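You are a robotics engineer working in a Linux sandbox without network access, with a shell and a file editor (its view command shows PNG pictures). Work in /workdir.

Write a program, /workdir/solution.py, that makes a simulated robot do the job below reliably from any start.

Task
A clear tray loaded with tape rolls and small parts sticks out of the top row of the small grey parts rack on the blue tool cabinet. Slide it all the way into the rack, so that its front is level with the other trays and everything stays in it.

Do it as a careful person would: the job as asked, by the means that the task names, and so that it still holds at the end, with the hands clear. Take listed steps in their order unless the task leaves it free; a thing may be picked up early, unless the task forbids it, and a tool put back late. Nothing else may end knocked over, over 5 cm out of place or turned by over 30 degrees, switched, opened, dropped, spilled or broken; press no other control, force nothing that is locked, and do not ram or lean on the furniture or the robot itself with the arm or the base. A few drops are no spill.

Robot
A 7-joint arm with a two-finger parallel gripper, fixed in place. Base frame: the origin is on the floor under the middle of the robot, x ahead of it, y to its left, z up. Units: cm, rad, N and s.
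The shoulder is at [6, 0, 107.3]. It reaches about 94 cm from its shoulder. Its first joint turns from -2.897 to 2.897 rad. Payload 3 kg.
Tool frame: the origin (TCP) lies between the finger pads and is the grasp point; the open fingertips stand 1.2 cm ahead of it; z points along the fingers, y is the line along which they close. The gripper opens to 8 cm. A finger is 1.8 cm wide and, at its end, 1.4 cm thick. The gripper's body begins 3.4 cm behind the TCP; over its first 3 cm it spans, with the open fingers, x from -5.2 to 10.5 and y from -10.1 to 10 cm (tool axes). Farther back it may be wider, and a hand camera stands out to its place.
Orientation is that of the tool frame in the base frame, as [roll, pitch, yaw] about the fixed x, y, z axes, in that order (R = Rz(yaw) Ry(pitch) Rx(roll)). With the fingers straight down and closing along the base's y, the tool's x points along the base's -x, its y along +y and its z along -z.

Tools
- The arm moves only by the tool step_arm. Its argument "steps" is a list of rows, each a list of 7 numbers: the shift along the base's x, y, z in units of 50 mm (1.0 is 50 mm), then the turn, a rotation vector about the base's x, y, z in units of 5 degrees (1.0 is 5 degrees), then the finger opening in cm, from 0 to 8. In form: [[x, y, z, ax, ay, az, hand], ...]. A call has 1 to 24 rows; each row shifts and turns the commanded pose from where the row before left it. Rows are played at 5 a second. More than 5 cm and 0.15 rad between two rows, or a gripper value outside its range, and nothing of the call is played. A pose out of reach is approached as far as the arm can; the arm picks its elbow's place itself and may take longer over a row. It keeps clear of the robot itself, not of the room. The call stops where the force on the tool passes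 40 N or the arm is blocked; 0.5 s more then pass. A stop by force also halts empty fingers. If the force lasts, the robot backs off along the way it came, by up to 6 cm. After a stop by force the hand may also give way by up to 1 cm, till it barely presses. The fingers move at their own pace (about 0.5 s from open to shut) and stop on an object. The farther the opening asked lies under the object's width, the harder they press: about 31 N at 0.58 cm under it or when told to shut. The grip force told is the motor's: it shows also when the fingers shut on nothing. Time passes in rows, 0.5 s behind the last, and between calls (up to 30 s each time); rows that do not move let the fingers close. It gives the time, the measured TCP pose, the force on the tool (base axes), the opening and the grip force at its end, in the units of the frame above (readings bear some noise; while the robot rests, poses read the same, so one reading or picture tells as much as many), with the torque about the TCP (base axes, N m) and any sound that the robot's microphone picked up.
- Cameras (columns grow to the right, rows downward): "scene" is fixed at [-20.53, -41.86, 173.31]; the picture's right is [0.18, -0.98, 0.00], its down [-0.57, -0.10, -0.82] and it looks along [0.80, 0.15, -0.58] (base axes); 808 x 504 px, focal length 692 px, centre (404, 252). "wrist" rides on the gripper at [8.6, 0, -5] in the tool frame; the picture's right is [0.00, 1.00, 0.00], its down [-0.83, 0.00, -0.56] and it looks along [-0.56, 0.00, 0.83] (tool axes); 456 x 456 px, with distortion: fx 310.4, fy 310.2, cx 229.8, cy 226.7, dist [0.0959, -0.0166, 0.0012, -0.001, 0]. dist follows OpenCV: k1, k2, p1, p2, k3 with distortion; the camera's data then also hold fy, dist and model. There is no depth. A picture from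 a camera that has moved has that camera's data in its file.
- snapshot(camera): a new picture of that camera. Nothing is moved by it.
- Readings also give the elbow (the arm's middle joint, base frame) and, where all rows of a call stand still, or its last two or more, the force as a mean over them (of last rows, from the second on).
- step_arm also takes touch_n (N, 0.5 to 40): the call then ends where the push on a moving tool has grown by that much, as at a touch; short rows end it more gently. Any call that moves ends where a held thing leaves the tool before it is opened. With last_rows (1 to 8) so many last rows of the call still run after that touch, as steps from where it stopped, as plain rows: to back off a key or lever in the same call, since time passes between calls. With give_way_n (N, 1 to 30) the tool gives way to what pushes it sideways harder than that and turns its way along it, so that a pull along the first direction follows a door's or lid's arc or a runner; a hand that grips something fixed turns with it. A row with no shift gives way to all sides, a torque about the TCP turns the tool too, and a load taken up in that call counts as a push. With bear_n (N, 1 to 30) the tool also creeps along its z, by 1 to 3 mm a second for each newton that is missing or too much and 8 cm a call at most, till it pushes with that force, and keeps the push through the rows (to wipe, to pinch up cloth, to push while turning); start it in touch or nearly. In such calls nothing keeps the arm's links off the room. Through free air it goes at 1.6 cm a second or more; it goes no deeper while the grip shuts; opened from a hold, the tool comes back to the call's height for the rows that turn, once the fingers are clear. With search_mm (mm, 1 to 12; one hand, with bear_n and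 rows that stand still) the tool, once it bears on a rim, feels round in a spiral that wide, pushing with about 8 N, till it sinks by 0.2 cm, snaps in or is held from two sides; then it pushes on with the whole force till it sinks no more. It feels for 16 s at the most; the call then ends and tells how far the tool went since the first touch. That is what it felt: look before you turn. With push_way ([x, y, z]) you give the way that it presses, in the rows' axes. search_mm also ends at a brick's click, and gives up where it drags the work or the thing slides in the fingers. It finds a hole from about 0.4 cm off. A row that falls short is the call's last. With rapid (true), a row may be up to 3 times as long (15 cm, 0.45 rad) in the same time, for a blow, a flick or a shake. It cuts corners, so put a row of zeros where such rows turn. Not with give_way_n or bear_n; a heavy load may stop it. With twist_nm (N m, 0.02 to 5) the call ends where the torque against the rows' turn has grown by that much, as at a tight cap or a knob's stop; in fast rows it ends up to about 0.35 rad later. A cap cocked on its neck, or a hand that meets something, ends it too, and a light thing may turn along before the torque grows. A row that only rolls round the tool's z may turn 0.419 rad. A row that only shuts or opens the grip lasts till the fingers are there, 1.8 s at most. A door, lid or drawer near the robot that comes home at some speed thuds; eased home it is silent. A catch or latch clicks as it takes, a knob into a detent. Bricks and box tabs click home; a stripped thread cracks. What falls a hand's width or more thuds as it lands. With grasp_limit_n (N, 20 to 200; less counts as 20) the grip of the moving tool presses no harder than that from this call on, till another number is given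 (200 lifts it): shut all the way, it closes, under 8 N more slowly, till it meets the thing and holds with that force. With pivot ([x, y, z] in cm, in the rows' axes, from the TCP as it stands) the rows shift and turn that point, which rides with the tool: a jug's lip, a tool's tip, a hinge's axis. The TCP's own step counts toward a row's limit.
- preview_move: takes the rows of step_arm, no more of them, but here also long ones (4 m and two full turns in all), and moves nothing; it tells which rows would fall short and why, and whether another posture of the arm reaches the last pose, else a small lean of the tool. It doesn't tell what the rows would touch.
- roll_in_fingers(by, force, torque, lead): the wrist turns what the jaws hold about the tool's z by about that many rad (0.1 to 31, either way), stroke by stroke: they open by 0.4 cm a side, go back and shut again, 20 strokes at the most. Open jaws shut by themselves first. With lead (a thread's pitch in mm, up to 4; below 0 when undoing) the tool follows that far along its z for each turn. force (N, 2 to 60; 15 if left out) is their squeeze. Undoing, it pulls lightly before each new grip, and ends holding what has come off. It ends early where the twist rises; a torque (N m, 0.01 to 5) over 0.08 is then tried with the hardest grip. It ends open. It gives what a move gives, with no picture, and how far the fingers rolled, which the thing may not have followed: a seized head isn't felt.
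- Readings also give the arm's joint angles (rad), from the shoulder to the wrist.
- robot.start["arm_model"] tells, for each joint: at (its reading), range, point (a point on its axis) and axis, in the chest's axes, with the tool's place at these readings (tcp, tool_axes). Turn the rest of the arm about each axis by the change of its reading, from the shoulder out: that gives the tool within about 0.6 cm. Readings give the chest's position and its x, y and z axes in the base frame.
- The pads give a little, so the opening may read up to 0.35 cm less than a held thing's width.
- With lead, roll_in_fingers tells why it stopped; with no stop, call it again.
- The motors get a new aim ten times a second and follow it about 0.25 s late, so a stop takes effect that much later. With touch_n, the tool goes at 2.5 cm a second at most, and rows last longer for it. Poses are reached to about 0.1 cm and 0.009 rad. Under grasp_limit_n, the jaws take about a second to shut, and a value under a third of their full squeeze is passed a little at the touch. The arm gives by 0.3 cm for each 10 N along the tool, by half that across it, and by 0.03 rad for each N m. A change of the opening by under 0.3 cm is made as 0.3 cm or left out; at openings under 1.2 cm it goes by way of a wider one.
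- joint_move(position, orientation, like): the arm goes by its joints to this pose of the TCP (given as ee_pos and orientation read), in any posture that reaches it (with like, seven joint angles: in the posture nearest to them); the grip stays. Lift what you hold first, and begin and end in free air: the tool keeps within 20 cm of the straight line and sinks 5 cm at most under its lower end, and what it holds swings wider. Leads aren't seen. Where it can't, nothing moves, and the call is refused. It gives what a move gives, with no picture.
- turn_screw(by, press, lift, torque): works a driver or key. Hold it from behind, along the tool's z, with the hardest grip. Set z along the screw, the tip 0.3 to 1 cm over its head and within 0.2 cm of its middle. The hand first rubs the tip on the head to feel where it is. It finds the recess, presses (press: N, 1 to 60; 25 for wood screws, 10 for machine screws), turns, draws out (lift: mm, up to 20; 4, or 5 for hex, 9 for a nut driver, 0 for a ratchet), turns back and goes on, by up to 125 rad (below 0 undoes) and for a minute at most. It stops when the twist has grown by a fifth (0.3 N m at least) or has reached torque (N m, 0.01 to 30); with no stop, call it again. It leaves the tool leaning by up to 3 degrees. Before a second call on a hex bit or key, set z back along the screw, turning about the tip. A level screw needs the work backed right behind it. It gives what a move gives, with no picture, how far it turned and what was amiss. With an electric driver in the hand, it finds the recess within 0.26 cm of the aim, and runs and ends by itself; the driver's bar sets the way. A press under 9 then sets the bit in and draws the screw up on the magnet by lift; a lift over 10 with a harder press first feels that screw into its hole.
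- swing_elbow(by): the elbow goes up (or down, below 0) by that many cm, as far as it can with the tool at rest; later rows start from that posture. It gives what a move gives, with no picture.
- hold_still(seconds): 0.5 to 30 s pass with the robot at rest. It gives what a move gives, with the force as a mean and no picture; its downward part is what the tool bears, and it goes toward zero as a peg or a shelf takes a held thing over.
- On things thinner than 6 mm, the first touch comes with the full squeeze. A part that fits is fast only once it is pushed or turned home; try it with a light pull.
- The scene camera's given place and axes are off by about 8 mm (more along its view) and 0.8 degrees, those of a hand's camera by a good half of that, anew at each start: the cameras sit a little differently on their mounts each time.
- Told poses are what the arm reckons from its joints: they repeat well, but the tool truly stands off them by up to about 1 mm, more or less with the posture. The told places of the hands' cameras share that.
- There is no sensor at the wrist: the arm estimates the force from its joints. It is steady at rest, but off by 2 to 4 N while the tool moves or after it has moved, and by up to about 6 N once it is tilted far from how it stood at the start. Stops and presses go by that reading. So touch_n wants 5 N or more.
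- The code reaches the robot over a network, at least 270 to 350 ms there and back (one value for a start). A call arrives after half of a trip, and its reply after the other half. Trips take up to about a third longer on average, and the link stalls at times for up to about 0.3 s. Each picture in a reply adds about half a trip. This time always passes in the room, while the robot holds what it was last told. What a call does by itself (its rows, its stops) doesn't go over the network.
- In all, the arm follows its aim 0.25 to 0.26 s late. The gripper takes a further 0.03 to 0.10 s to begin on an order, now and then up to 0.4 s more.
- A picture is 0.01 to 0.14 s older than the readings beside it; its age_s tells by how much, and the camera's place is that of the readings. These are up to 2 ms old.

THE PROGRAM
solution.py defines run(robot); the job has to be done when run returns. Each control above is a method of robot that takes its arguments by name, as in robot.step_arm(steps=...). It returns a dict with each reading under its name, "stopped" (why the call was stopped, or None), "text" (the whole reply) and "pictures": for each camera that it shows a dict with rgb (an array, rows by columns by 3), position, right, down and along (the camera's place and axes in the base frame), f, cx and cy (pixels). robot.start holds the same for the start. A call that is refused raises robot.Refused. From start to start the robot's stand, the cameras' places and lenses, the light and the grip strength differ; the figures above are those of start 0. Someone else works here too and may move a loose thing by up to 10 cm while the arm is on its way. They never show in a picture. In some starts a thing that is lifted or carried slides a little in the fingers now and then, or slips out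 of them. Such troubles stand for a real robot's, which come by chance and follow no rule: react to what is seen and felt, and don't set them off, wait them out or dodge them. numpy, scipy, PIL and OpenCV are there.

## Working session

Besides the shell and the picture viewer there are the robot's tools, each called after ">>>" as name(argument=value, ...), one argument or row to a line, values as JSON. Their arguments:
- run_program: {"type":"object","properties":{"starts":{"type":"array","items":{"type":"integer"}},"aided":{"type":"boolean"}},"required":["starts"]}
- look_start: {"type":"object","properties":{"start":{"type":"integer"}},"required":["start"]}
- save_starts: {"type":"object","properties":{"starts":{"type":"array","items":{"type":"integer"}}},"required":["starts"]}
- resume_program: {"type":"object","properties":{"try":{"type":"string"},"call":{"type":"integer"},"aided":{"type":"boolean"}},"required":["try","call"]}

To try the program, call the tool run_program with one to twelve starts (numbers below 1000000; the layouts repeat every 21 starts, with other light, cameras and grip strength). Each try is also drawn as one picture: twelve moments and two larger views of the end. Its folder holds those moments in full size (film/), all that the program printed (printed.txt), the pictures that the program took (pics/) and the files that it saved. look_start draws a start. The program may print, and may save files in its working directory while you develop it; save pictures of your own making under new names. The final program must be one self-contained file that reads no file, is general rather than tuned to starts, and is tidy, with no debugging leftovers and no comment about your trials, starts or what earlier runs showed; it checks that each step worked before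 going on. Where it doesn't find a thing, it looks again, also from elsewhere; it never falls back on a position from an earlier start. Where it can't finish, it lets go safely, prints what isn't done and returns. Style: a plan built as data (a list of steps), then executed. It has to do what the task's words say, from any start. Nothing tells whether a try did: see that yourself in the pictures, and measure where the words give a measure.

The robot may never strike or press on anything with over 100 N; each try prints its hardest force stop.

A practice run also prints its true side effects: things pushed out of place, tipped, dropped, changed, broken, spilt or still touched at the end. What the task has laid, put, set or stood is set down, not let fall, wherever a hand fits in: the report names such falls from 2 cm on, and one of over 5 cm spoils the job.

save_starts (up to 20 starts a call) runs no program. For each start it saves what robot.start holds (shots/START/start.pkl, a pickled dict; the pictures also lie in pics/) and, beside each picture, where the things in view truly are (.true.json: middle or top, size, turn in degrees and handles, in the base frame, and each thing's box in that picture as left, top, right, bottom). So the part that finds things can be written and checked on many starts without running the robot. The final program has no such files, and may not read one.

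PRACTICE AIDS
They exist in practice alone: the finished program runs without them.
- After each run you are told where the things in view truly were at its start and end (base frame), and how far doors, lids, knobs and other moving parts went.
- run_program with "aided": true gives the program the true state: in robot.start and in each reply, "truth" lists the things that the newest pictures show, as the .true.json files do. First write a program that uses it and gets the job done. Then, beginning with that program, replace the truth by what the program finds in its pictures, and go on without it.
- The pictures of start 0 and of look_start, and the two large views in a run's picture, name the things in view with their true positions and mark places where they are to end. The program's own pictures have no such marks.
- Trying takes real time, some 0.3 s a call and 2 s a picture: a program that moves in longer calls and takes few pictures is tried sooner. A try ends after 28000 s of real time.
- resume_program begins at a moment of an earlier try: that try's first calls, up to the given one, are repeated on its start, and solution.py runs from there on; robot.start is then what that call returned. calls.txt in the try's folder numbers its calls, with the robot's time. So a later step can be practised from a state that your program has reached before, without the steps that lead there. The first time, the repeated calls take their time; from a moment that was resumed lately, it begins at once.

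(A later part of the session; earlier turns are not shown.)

View /workdir/dev/m0.png

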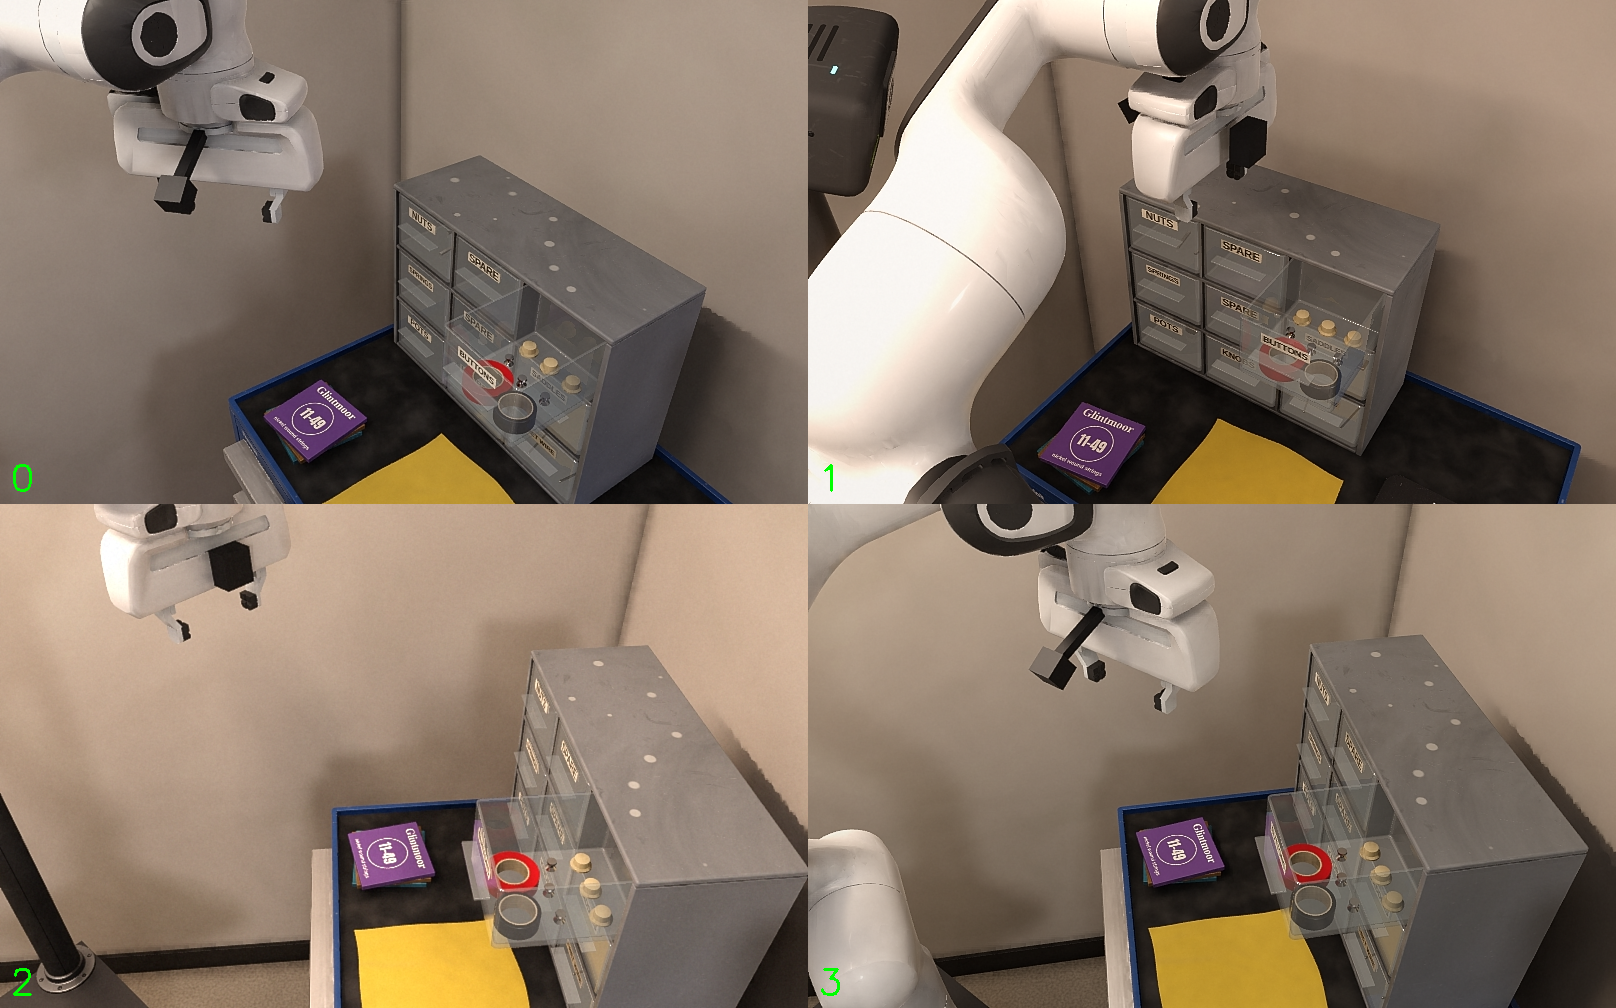

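View /workdir/dev/m1.png

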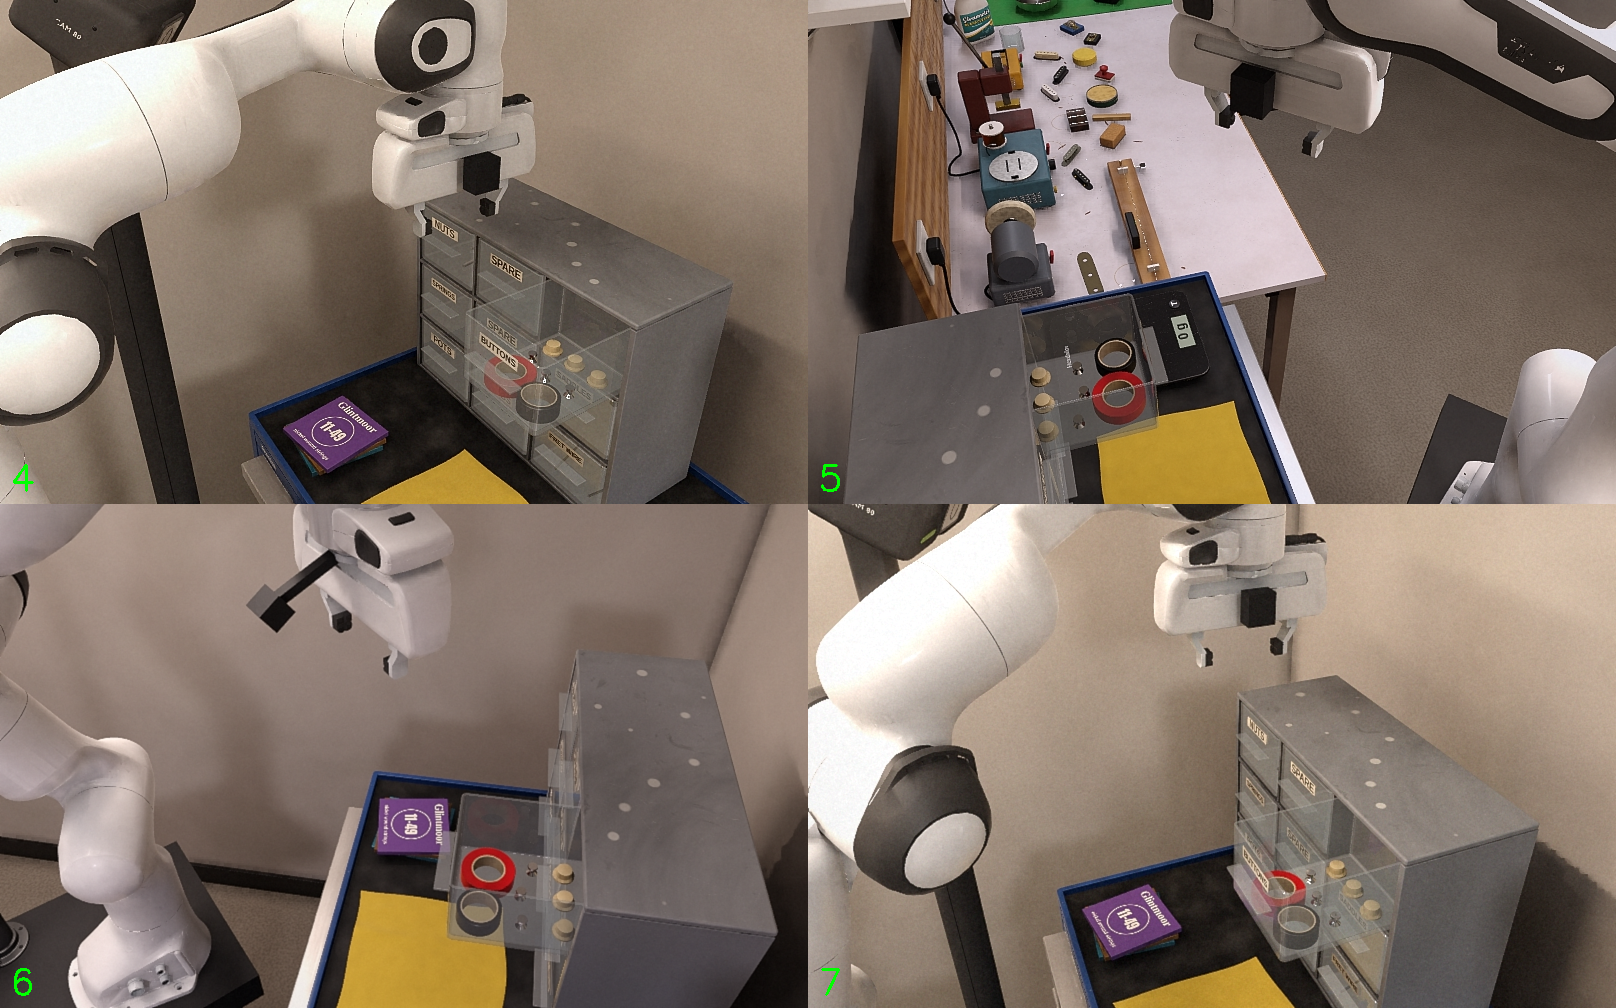

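View /workdir/dev/m2.png

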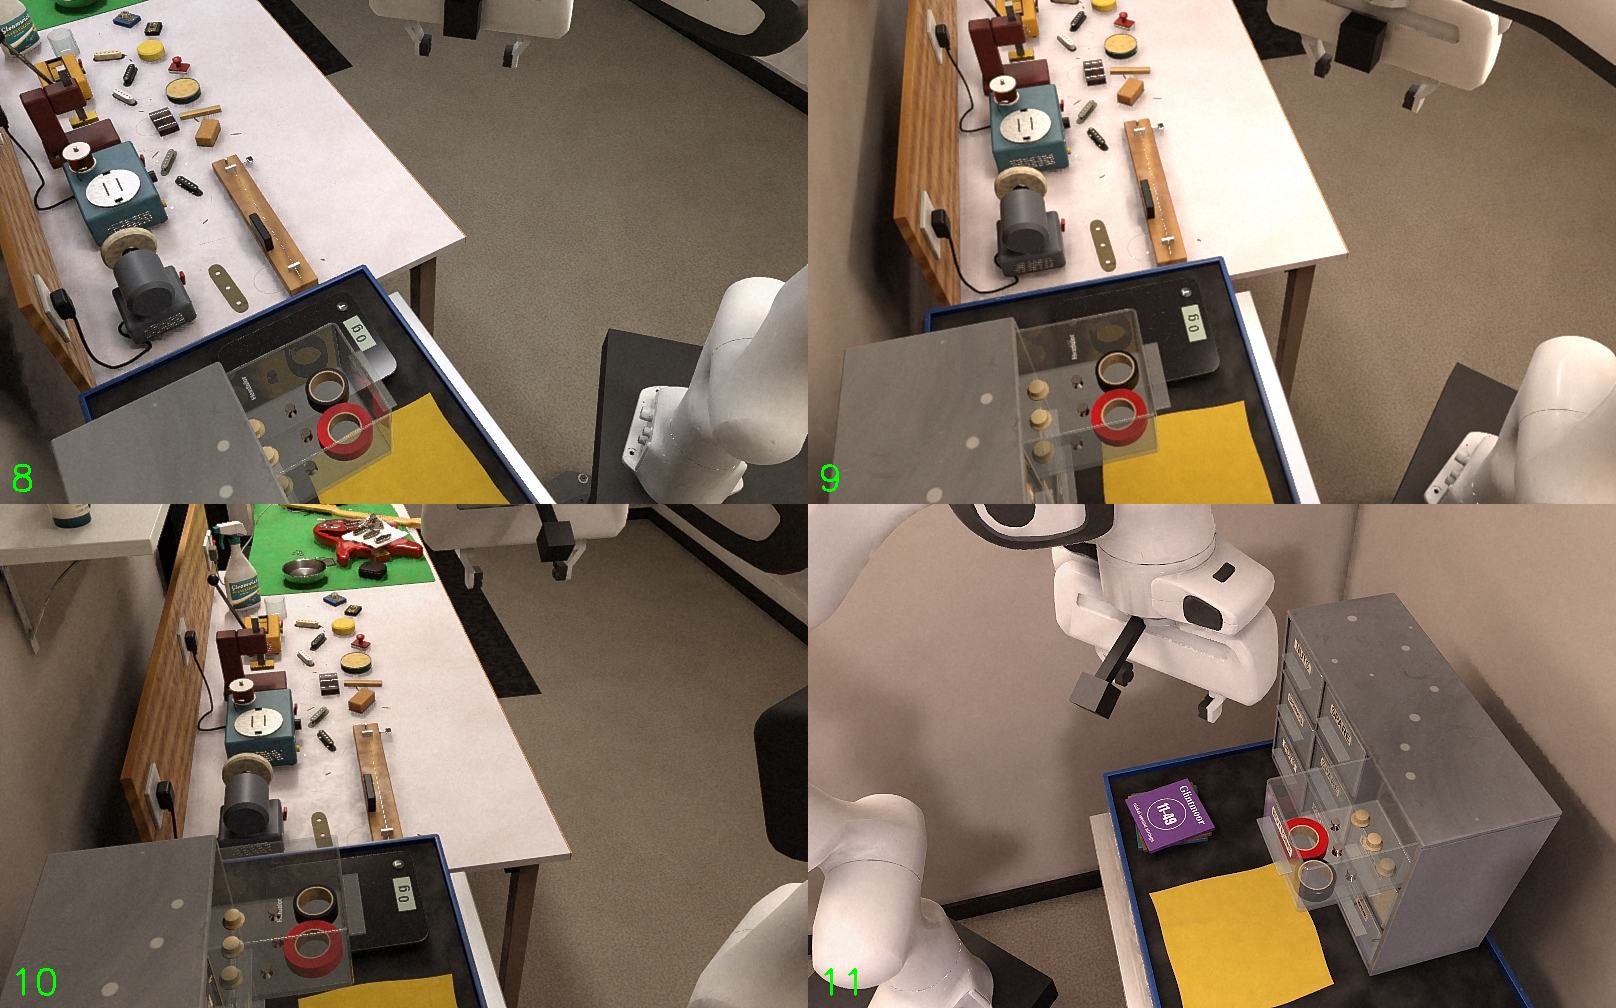

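View /workdir/dev/m3.png

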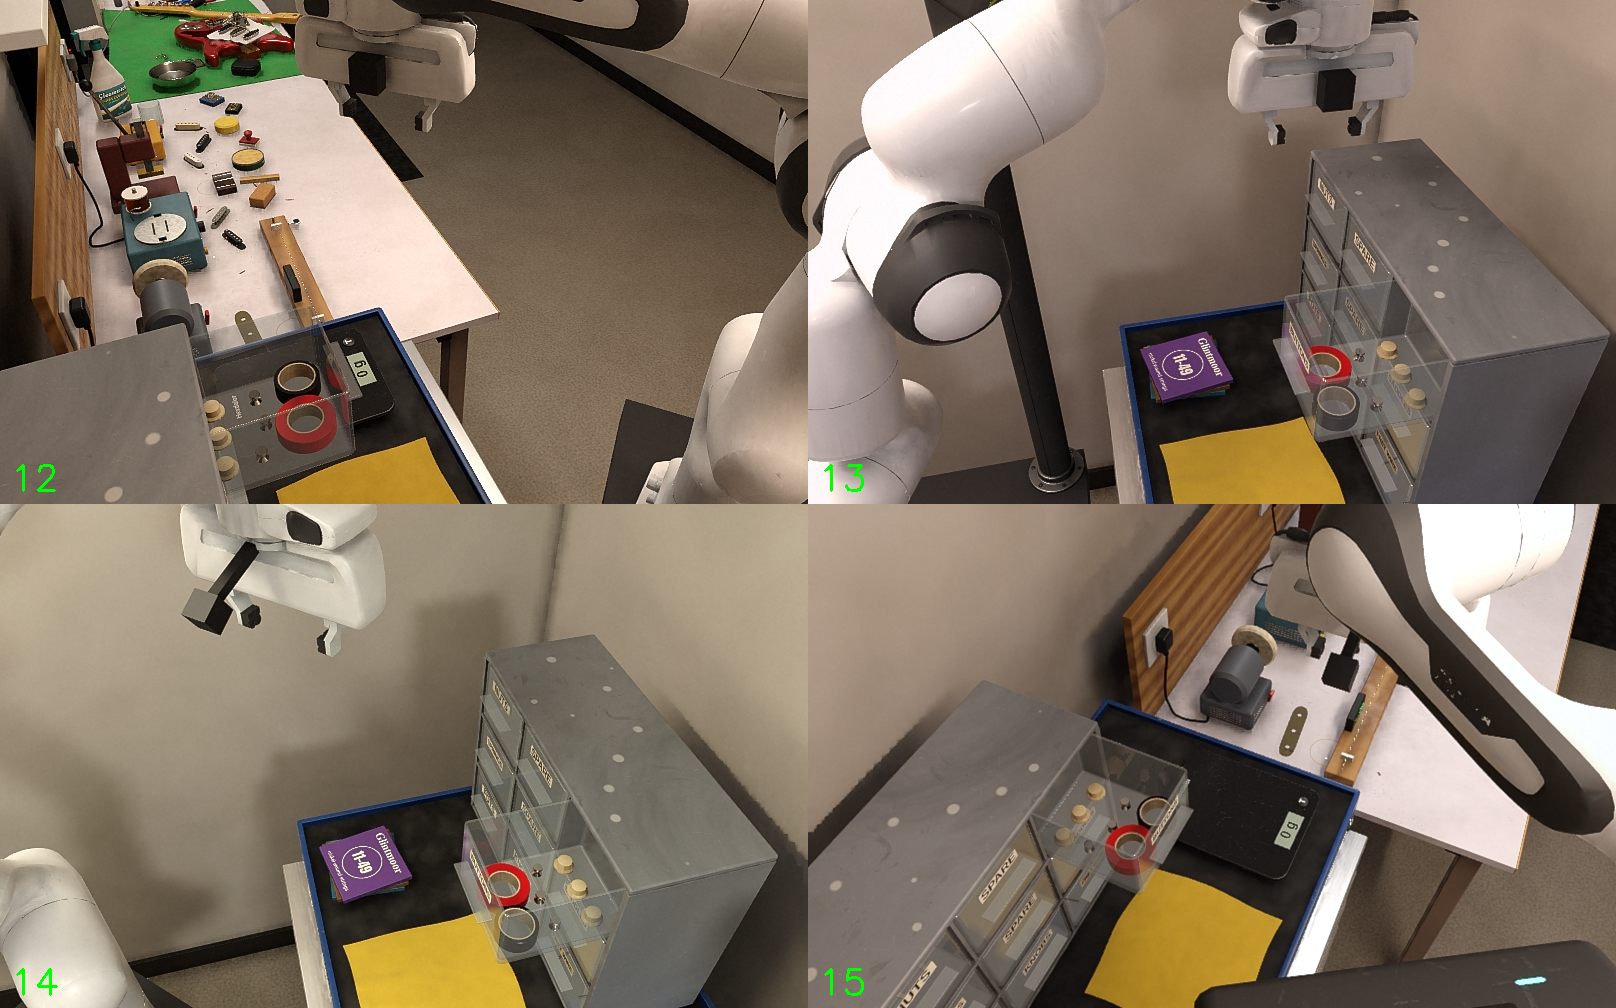

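View /workdir/dev/m4.png

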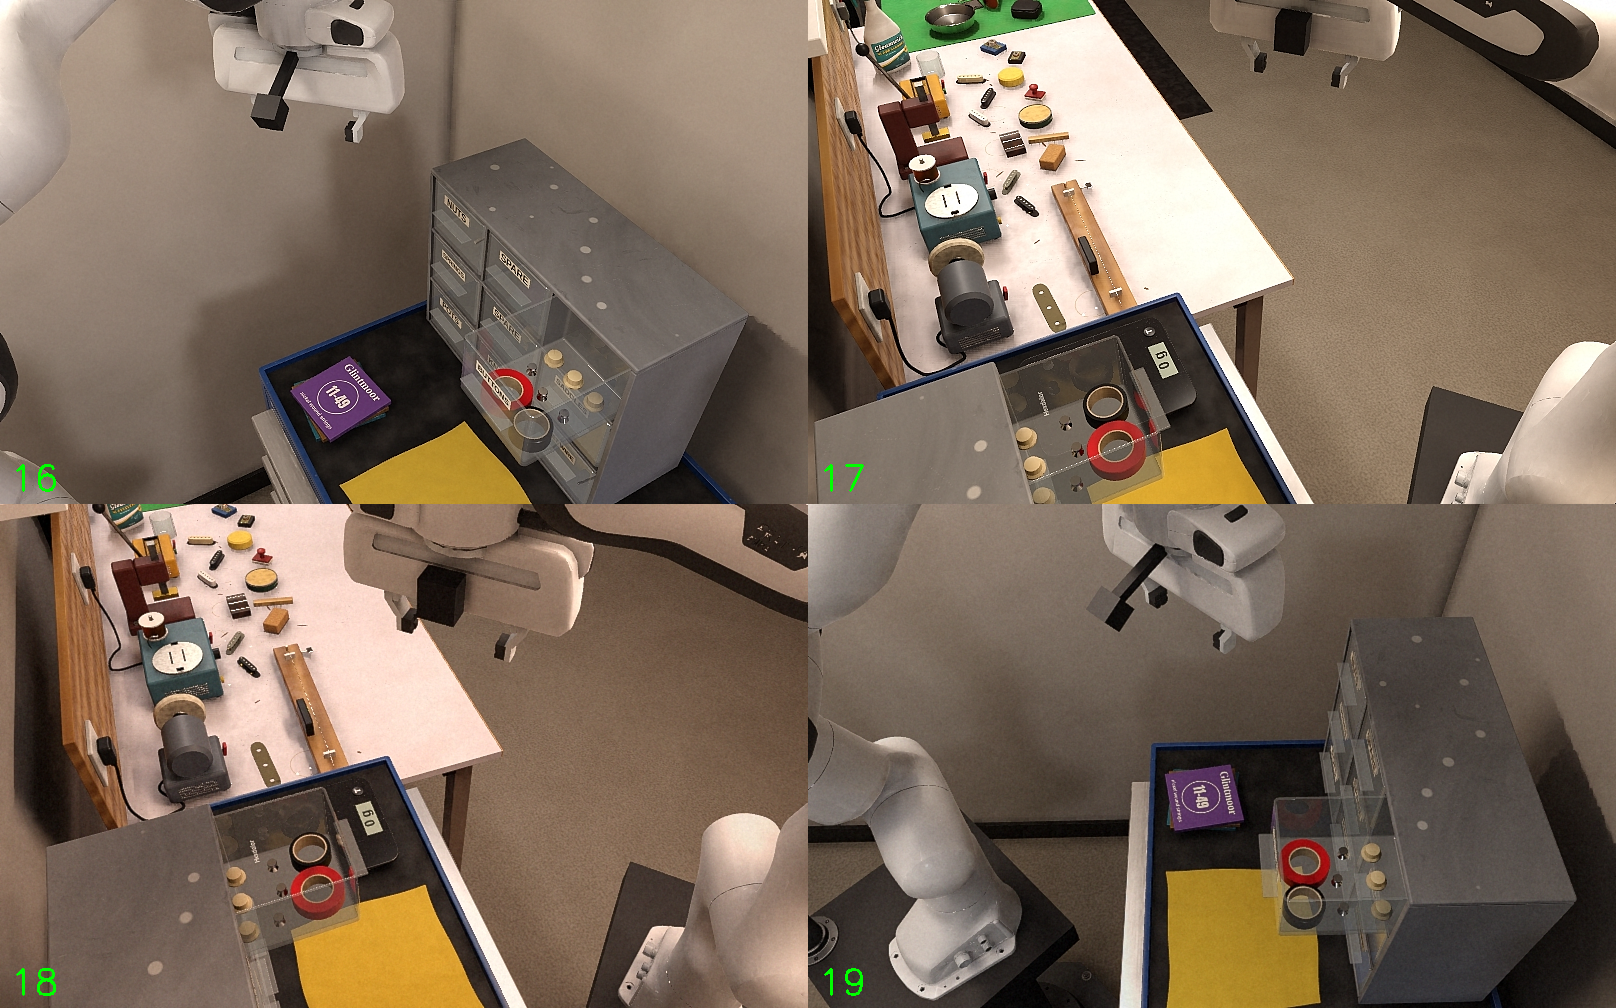

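View /workdir/dev/w.png

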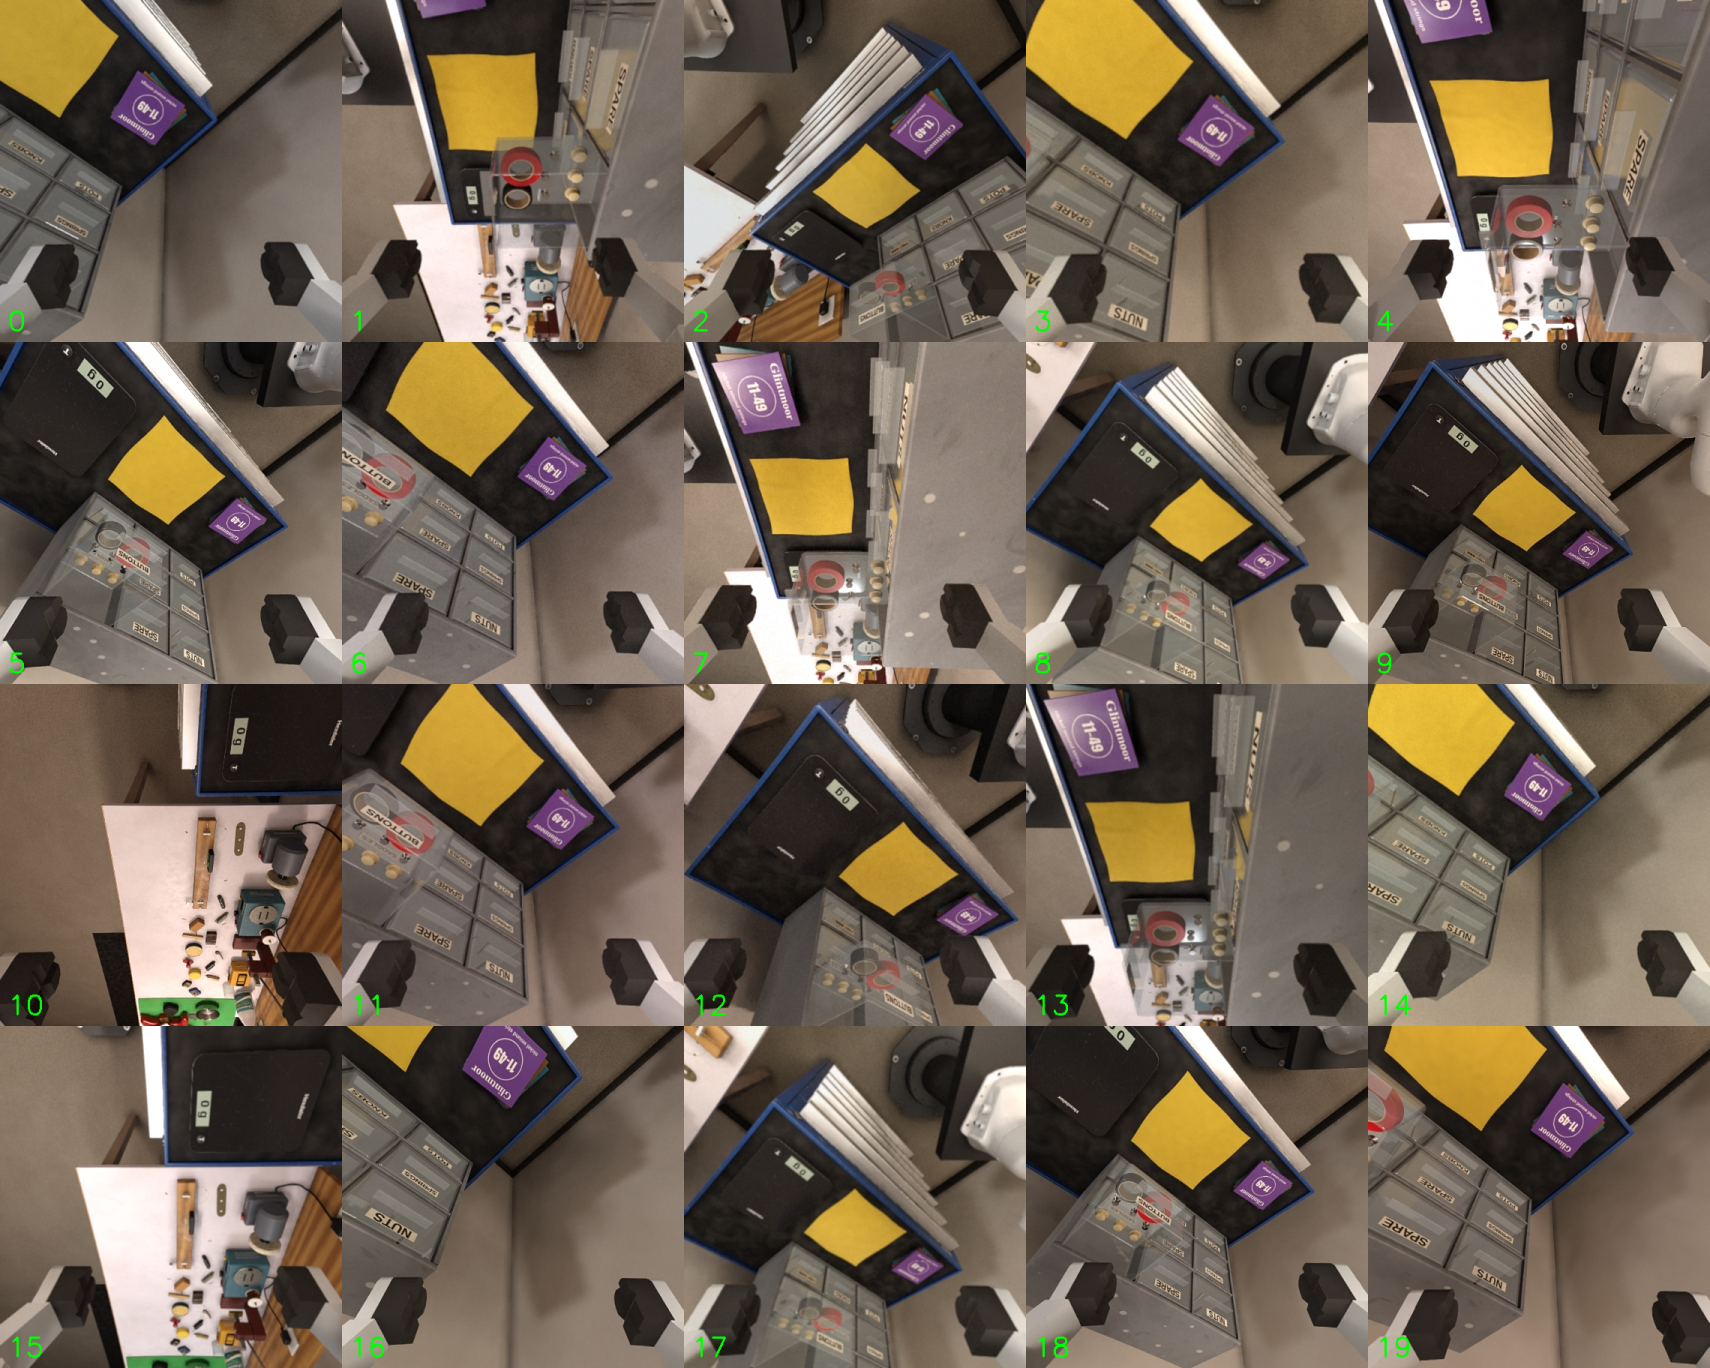

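```bash
cd /workdir; cat > dev/tab.py <<'E'
import json, numpy as np, pickle
for s in range(20):
    th={}
    L=[]
    for c in ('scene','wrist'):
        for t in json.load(open(f'shots/{s}/pics/000_{c}.true.json'))['things']:
            if not any(u['name']==t['name'] and u['centre']==t['centre'] for u in L): L.append(t)
    d=[t for t in L if t['name'].startswith('top right')][0]
    a=np.array(d['axis']);a/=np.linalg.norm(a); l=np.array([-a[1],a[0],0])
    h=np.array(d['handles'][0])
    h0=h-a*d['now']
    st=pickle.load(open(f'shots/{s}/start.pkl','rb'))
    print(s,'handle',h,'axis',d['axis'],'now',d['now'],'chest',st['chest position'], 'dist %.1f'%np.linalg.norm(h[:2]-[6,0]), 'ang(push - radial) %.0f'%np.degrees(np.arctan2(-a[1],-a[0])-np.arctan2(h[1],h[0]-6)), 'ee rel',np.round([(np.array(st['ee_pos'])-h0)@v for v in (a,l,[0,0,1])],1))
    if s in (0,1,5,8,15):
      for t in L:
        r=np.array(t['centre'])-h0
        print('    ',t['name'],np.round([r@a,r@l,r[2]],1),t.get('size'),t.get('now'))
    else:
      print('      ',[np.round([(np.array(t['centre'])-h0)@v for v in (a,l,[0,0,1])],1).tolist() for t in L if 'tape' in t['name']], [(t['name'],t['now']) for t in L if t.get('now')])
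E
python3 dev/tab.py
```

```text
0 handle [ 30.6 -40.4 121.1] axis [-0.71, 0.71, 0.0] now 12.0 chest [-0.0, 0.0, 107.31] dist 47.3 ang(push - radial) 14 ee rel [ 27.1 -22.   16.2]
     top right parts cabinet drawer [ 3.7  0.  -1.9] None 12.0
     insulating tape [ 7.5 -1.9 -3.6] [5.7, 5.7, 1.6] None
     strap button [ 2.9 -3.4 -3.9] [1.2, 1.2, 1.1] None
     insulating tape [ 8.1  3.2 -3.5] [4.6, 4.6, 1.9] None
     strap button [ 3.9  0.  -3.9] [1.2, 1.2, 1.1] None
     control knob [-0.4 -3.5 -3.9] [2.3, 2.3, 1.1] None
     string nut [ -6.2 -22.5  -4.3] [0.5, 4.2, 0.4] None
     string nut [ -6.  -25.9  -4.3] [0.5, 4.2, 0.4] None
     top left parts cabinet drawer [ -8.3 -25.8  -1.9] None 0.0
     strap button [ 3.8  3.4 -3.9] [1.2, 1.2, 1.1] None
     string pack [ 18.7 -24.1 -23.1] [10.5, 10.5, 0.8] None
     control knob [-0.4  0.  -3.9] [2.3, 2.3, 1.1] None
     top middle parts cabinet drawer [ -8.3 -12.9  -1.9] None 0.0
     string pack [ 18.7 -24.5 -23.9] [10.5, 10.5, 0.8] None
     string pack [ 18.7 -25.  -24.7] [10.5, 10.5, 0.8] None
     control knob [-0.4  3.5 -3.9] [2.3, 2.3, 1.1] None
1 handle [ 11.9  45.2 121.1] axis [0.0, -1.0, 0.0] now 12.0 chest [0.01, -0.01, 107.3] dist 45.6 ang(push - radial) 7 ee rel [  8.7 -10.9  17.7]
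     top right parts cabinet drawer [ 3.7  0.  -1.9] None 12.0
     insulating tape [ 7.5 -1.8 -3.6] [5.7, 5.7, 1.6] None
     strap button [ 2.9 -3.4 -3.9] [1.2, 1.2, 1.1] None
     strap button [ 4.   0.  -3.9] [1.2, 1.2, 1.1] None
     control knob [-0.5 -3.5 -3.9] [2.3, 2.3, 1.1] None
     insulating tape [ 8.1  3.2 -3.5] [4.6, 4.6, 1.9] None
     control knob [-0.5  0.  -3.9] [2.3, 2.3, 1.1] None
     top middle parts cabinet drawer [ -8.3 -12.9  -1.9] None 0.0
     strap button [ 3.7  3.4 -3.9] [1.2, 1.2, 1.1] None
     control knob [-0.5  3.5 -3.9] [2.3, 2.3, 1.1] None
     top left parts cabinet drawer [ -8.3 -25.8  -1.9] None 0.0
     string nut [ -6.  -25.8  -4.3] [0.5, 4.2, 0.4] None
     middle middle parts cabinet drawer [ -8.3 -12.9 -11.6] None 0.0
     middle right parts cabinet drawer [ -8.3   0.  -11.6] None 0.0
     middle left parts cabinet drawer [ -8.3 -25.8 -11.6] None 0.0
     bridge saddle [ -6.5   3.4 -14. ] [1.0, 1.8, 0.5] None
2 handle [ 43.9  41.2 121.1] axis [-0.71, -0.71, 0.0] now 12.0 chest [-0.0, 0.02, 107.29] dist 56.0 ang(push - radial) -2 ee rel [ 36.9 -22.9  17.2]
       [[7.5, -1.8, -3.6], [8.0, 3.3, -3.5]] [('top right parts cabinet drawer', 12.0)]
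3 handle [ 30.6 -40.4 121.1] axis [-0.71, 0.71, 0.0] now 12.0 chest [0.01, 0.01, 107.29] dist 47.3 ang(push - radial) 14 ee rel [ 24.  -14.4  13.5]
       [[7.5, -1.9, -3.6], [8.1, 3.2, -3.5]] [('top right parts cabinet drawer', 12.0)]
4 handle [ 11.9  45.2 121.1] axis [0.0, -1.0, 0.0] now 12.0 chest [-0.01, 0.0, 107.28] dist 45.6 ang(push - radial) 7 ee rel [  6.3 -13.9  11. ]
       [[7.5, -1.8, -3.6], [8.1, 3.2, -3.5]] [('top right parts cabinet drawer', 12.0)]
5 handle [ 27.1 -43.9 121.1] axis [-0.71, 0.71, 0.0] now 12.0 chest [-0.01, -0.02, 107.29] dist 48.7 ang(push - radial) 19 ee rel [26.2  7.8 21.4]
     top right parts cabinet drawer [ 3.7  0.1 -1.9] None 12.0
     insulating tape [ 8.   3.3 -3.5] [4.6, 4.6, 1.9] None
     insulating tape [ 7.5 -1.8 -3.6] [5.7, 5.7, 1.6] None
     strap button [ 3.7  3.5 -3.9] [1.2, 1.2, 1.1] None
     strap button [ 4.   0.1 -3.9] [1.2, 1.2, 1.1] None
     strap button [ 2.9 -3.3 -3.9] [1.2, 1.2, 1.1] None
     control knob [-0.4  3.5 -3.9] [2.3, 2.3, 1.1] None
     control knob [-0.4  0.  -3.9] [2.3, 2.3, 1.1] None
     control knob [-0.4 -3.4 -3.9] [2.3, 2.3, 1.1] None
6 handle [ 30.6 -40.4 121.1] axis [-0.71, 0.71, 0.0] now 12.0 chest [0.01, -0.0, 107.29] dist 47.3 ang(push - radial) 14 ee rel [ 21.5 -10.4  18.5]
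       [[7.5, -1.9, -3.6], [8.1, 3.2, -3.5]] [('top right parts cabinet drawer', 12.0)]
7 handle [ 11.9  45.2 121.1] axis [0.0, -1.0, 0.0] now 12.0 chest [0.02, 0.0, 107.3] dist 45.6 ang(push - radial) 7 ee rel [  3.1 -22.2  15.6]
       [[7.5, -1.8, -3.6], [8.1, 3.2, -3.5]] [('top right parts cabinet drawer', 12.0)]
8 handle [ 27.1 -43.9 121.1] axis [-0.71, 0.71, 0.0] now 12.0 chest [0.01, 0.0, 107.3] dist 48.7 ang(push - radial) 19 ee rel [34.8 18.7 20.5]
     top right parts cabinet drawer [ 3.7  0.1 -1.9] None 12.0
     insulating tape [ 8.   3.3 -3.5] [4.6, 4.6, 1.9] None
     insulating tape [ 7.5 -1.8 -3.6] [5.7, 5.7, 1.6] None
     strap button [ 3.7  3.5 -3.9] [1.2, 1.2, 1.1] None
     strap button [ 4.   0.1 -3.9] [1.2, 1.2, 1.1] None
9 handle [ 30.6 -40.4 121.1] axis [-0.71, 0.71, 0.0] now 12.0 chest [0.0, 0.0, 107.3] dist 47.3 ang(push - radial) 14 ee rel [35.6 13.6 22.3]
       [[8.1, 3.2, -3.5], [7.5, -1.9, -3.6]] [('top right parts cabinet drawer', 12.0)]
10 handle [ 11.9  45.2 121.1] axis [0.0, -1.0, 0.0] now 12.0 chest [-0.0, -0.02, 107.3] dist 45.6 ang(push - radial) 7 ee rel [32.6 20.9 23.6]
       [[8.1, 3.2, -3.5], [7.5, -1.8, -3.6]] [('top right parts cabinet drawer', 12.0)]
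11 handle [ 27.1 -43.9 121.1] axis [-0.71, 0.71, 0.0] now 12.0 chest [-0.02, -0.02, 107.3] dist 48.7 ang(push - radial) 19 ee rel [21.5 -6.6 19.1]
       [[7.5, -1.8, -3.6], [8.0, 3.3, -3.5]] [('top right parts cabinet drawer', 12.0)]
12 handle [ 30.6 -40.4 121.1] axis [-0.71, 0.71, 0.0] now 12.0 chest [-0.02, 0.01, 107.32] dist 47.3 ang(push - radial) 14 ee rel [25.7 23.5 13.3]
       [[8.1, 3.2, -3.5], [7.5, -1.9, -3.6]] [('top right parts cabinet drawer', 12.0)]
13 handle [ 11.9  45.2 121.1] axis [0.0, -1.0, 0.0] now 12.0 chest [0.02, 0.0, 107.31] dist 45.6 ang(push - radial) 7 ee rel [  3.  -21.3  14.2]
       [[7.5, -1.8, -3.6], [8.1, 3.2, -3.5]] [('top right parts cabinet drawer', 12.0)]
14 handle [ 27.1 -43.9 121.1] axis [-0.71, 0.71, 0.0] now 12.0 chest [0.01, 0.02, 107.29] dist 48.7 ang(push - radial) 19 ee rel [ 25.4 -18.6  22.1]
       [[7.5, -1.8, -3.6], [8.0, 3.3, -3.5]] [('top right parts cabinet drawer', 12.0)]
15 handle [ 11.9  45.2 121.1] axis [0.0, -1.0, 0.0] now 12.0 chest [-0.0, 0.0, 107.31] dist 45.6 ang(push - radial) 7 ee rel [24.8 17.7 15.8]
     top right parts cabinet drawer [ 3.7  0.  -1.9] None 12.0
     insulating tape [ 8.1  3.2 -3.5] [4.6, 4.6, 1.9] None
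     strap button [ 3.7  3.4 -3.9] [1.2, 1.2, 1.1] None
     insulating tape [ 7.5 -1.8 -3.6] [5.7, 5.7, 1.6] None
     strap button [ 4.   0.  -3.9] [1.2, 1.2, 1.1] None
     control knob [-0.5  3.5 -3.9] [2.3, 2.3, 1.1] None
     strap button [ 2.9 -3.4 -3.9] [1.2, 1.2, 1.1] None
     control knob [-0.5  0.  -3.9] [2.3, 2.3, 1.1] None
     control knob [-0.5 -3.5 -3.9] [2.3, 2.3, 1.1] None
     kitchen scale tare button [ 19.8  25.6 -23.2] None -0.0
     kitchen scale [ 11.2  20.1 -24.2] [17.0, 22.0, 1.8] None
16 handle [ 27.1 -43.9 121.1] axis [-0.71, 0.71, 0.0] now 12.0 chest [-0.0, 0.0, 107.29] dist 48.7 ang(push - radial) 19 ee rel [ 16.8 -28.9  19. ]
       [[7.5, -1.8, -3.6], [8.0, 3.3, -3.5]] [('top right parts cabinet drawer', 12.0)]
17 handle [ 27.1 -43.9 121.1] axis [-0.71, 0.71, 0.0] now 12.0 chest [-0.02, 0.02, 107.3] dist 48.7 ang(push - radial) 19 ee rel [39.5 22.3 17.9]
       [[8.0, 3.3, -3.5]] [('top right parts cabinet drawer', 12.0)]
18 handle [ 27.1 -43.9 121.1] axis [-0.71, 0.71, 0.0] now 12.0 chest [-0.01, -0.0, 107.32] dist 48.7 ang(push - radial) 19 ee rel [24.1  3.5 22.6]
       [[8.0, 3.3, -3.5], [7.5, -1.8, -3.6]] [('top right parts cabinet drawer', 12.0)]
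19 handle [ 27.1 -43.9 121.1] axis [-0.71, 0.71, 0.0] now 12.0 chest [-0.0, -0.01, 107.29] dist 48.7 ang(push - radial) 19 ee rel [ 19.6 -17.1  19.8]
       [[7.5, -1.8, -3.6], [8.0, 3.3, -3.5]] [('top right parts cabinet drawer', 12.0)]
```

>>> look_start(
  start=20,
)

```text
time: 0.0
ee_pos: [28.34, 36.33, 140.69]
orientation: [-3.141, 0.0, -3.141]
ft_force: [0.0, 0.0, 0.0]
wrist_torque: [0.0, 0.0, 0.0]
finger_gap: 8.0
grasp_force: 0.1
joint angles: [0.958, -0.227, 0.049, 1.433, 0.012, 1.936, 1.009]
elbow: [6.2, 1.0, 139.89]
chest position: [0.01, 0.0, 107.31]
chest axes: [[1.0, 0.0, 0.0], [0.0, 1.0, 0.0], [0.0, 0.0, 1.0]]
pictures: runs/002_start20/pics/000_scene.png, runs/002_start20/pics/000_wrist.png
```

View /workdir/runs/002_start20/pics/000_scene.png

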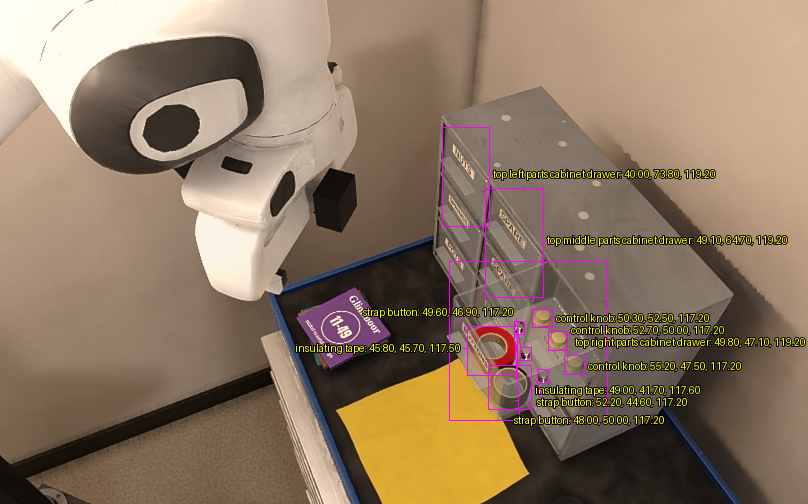

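```bash
cd /workdir; python3 -c "
import cv2
a=cv2.imread('shots/1/pics/000_scene.png')[150:470,290:660]
b=cv2.imread('shots/19/pics/000_scene.png')[184:504,400:770]
import numpy as np
cv2.imwrite('dev/z.png',cv2.resize(np.hstack([a,b]),None,fx=2.6,fy=2.6,interpolation=cv2.INTER_CUBIC))
"
```

```text
(no output)
```

View /workdir/dev/z.png

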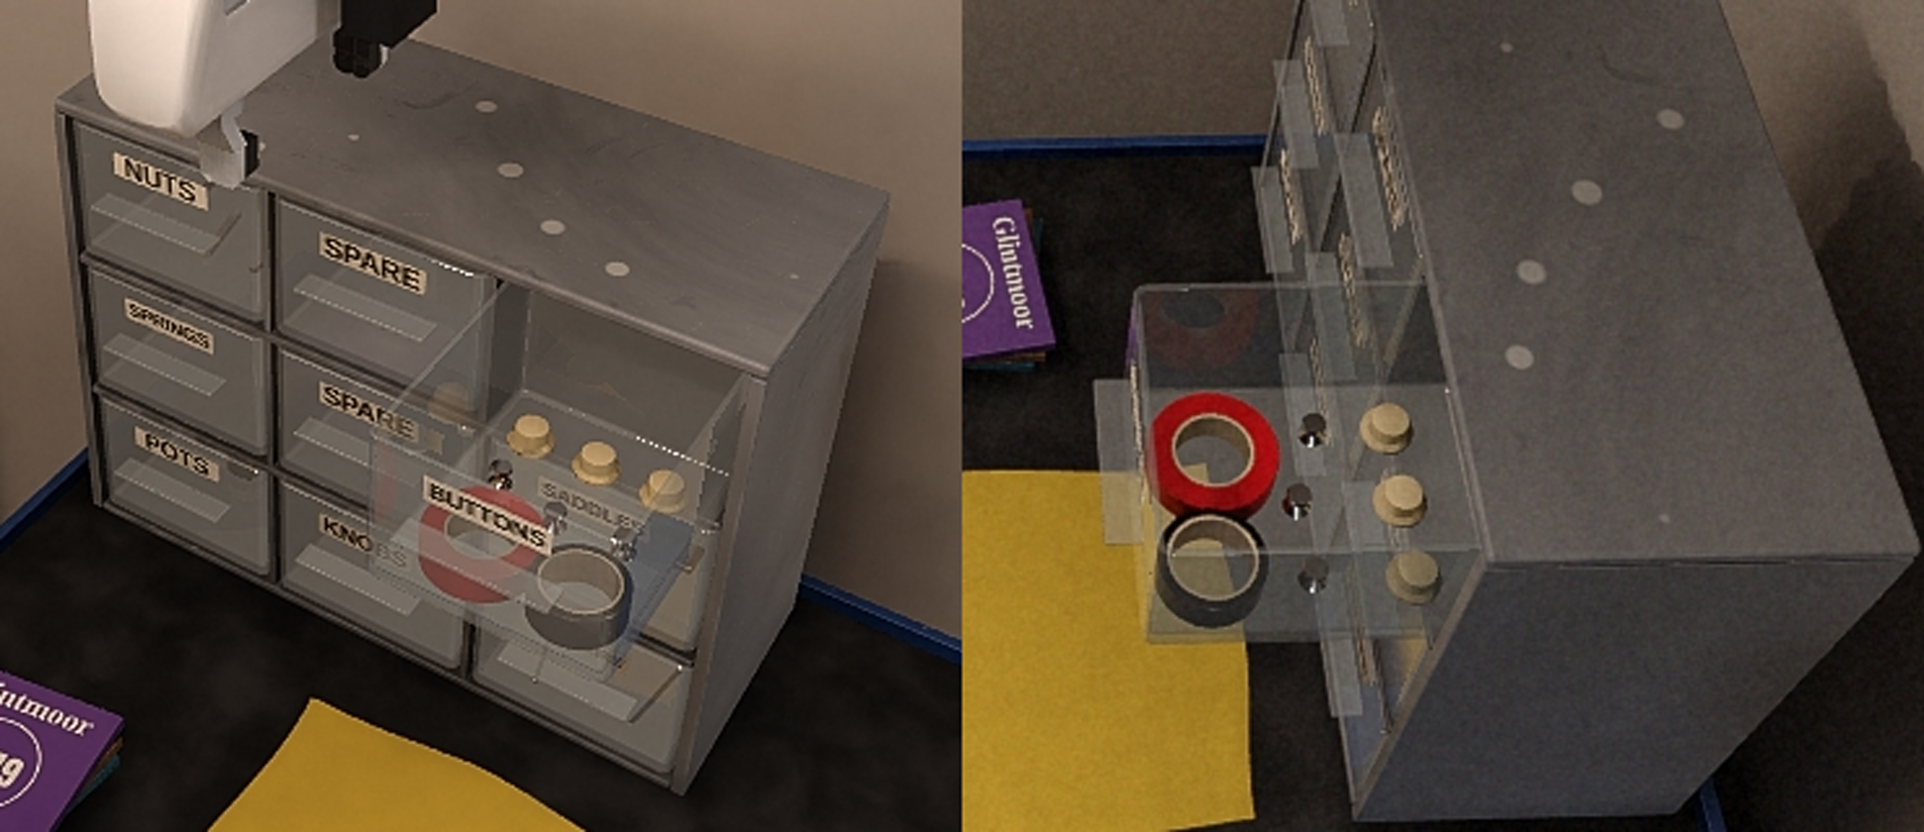

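```bash
cd /workdir; cat > dev/geo.py <<'E'
import pickle, numpy as np, json
def cam(s,c='scene'): return pickle.load(open(f'shots/{s}/start.pkl','rb'))['pictures'][c]
def ray(p,u,v):
    d=p['along']+p['right']*(u-p['cx'])/p['f']+p['down']*(v-p['cy'])/p['f']; return d/np.linalg.norm(d)
def atz(p,u,v,z):
    d=ray(p,u,v); return p['position']+d*(z-p['position'][2])/d[2]
if __name__=='__main__':
  for s,pts in {13:[(250,470),(185,150)],2:[(55,465)],19:[(5,430)],8:[(575,485)],6:[(5,440)]}.items():
    p=cam(s)
    for q in pts: print(s,q,[atz(p,*q,z).round(0) for z in (0,40,60,120)])
  # vertical pole: azimuth lines
  for s,q in {13:(250,470),7:(150,470),4:(160,450),1:(15,230)}.items():
    p=cam(s); d=ray(p,*q); print(s,p['position'][:2],(d[:2]/np.linalg.norm(d[:2])).round(3))
  for s,q in {5:(330,60),8:(280,50),9:(315,20),12:(285,30),17:(340,50),2:(215,55)}.items():
    p=cam(s,'wrist'); print('w',s,[atz(p,*q,z).round(0) for z in (0,40,60)], cam(s)['position'])
E
python3 dev/geo.py
```

```text
13 (250, 470) [array([-74.,  12.,   0.]), array([-44.,  16.,  40.]), array([-28.,  18.,  60.]), array([ 18.,  23., 120.])]
13 (185, 150) [array([-281.,  -10.,   -0.]), array([-202.,   -1.,   40.]), array([-163.,    3.,   60.]), array([-44.,  17., 120.])]
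2 (55, 465) [array([-86.,  29.,   0.]), array([-50.,  23.,  40.]), array([-32.,  20.,  60.]), array([ 21.,  10., 120.])]
19 (5, 430) [array([-21.,  74.,   0.]), array([-16.,  44.,  40.]), array([-14.,  30.,  60.]), array([ -8., -15., 120.])]
8 (575, 485) [array([-24.,  -4.,   0.]), array([ -5., -10.,  40.]), array([  4., -13.,  60.]), array([ 31., -22., 120.])]
6 (5, 440) [array([-31.,  80.,   0.]), array([-24.,  45.,  40.]), array([-20.,  28.,  60.]), array([ -9., -25., 120.])]
13 [57.16 27.95] [-0.993 -0.117]
7 [59.16 23.68] [-0.997 -0.079]
4 [54.91  7.91] [-0.991  0.131]
1 [34.31 -2.15] [-0.929  0.37 ]
w 5 [array([18.,  3.,  0.]), array([14., -9., 40.]), array([ 12., -14.,  60.])] [ 62.47 -18.28 180.52]
w 8 [array([  1., -20.,   0.]), array([ -2., -26.,  40.]), array([ -4., -29.,  60.])] [ 59.98 -30.85 183.8 ]
w 9 [array([-3.,  0.,  0.]), array([-3., -9., 40.]), array([ -4., -13.,  60.])] [ 56.91 -17.7  186.15]
w 12 [array([  1., -26.,   0.]), array([ -1., -32.,  40.]), array([ -1., -35.,  60.])] [ 70.63 -18.27 170.78]
w 17 [array([-5.,  5.,  0.]), array([-9., -8., 40.]), array([-10., -14.,  60.])] [ 61.54 -25.29 180.83]
w 2 [array([15., 34.,  0.]), array([11., 36., 40.]), array([ 9., 36., 60.])] [ 68.41   1.87 172.91]
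```

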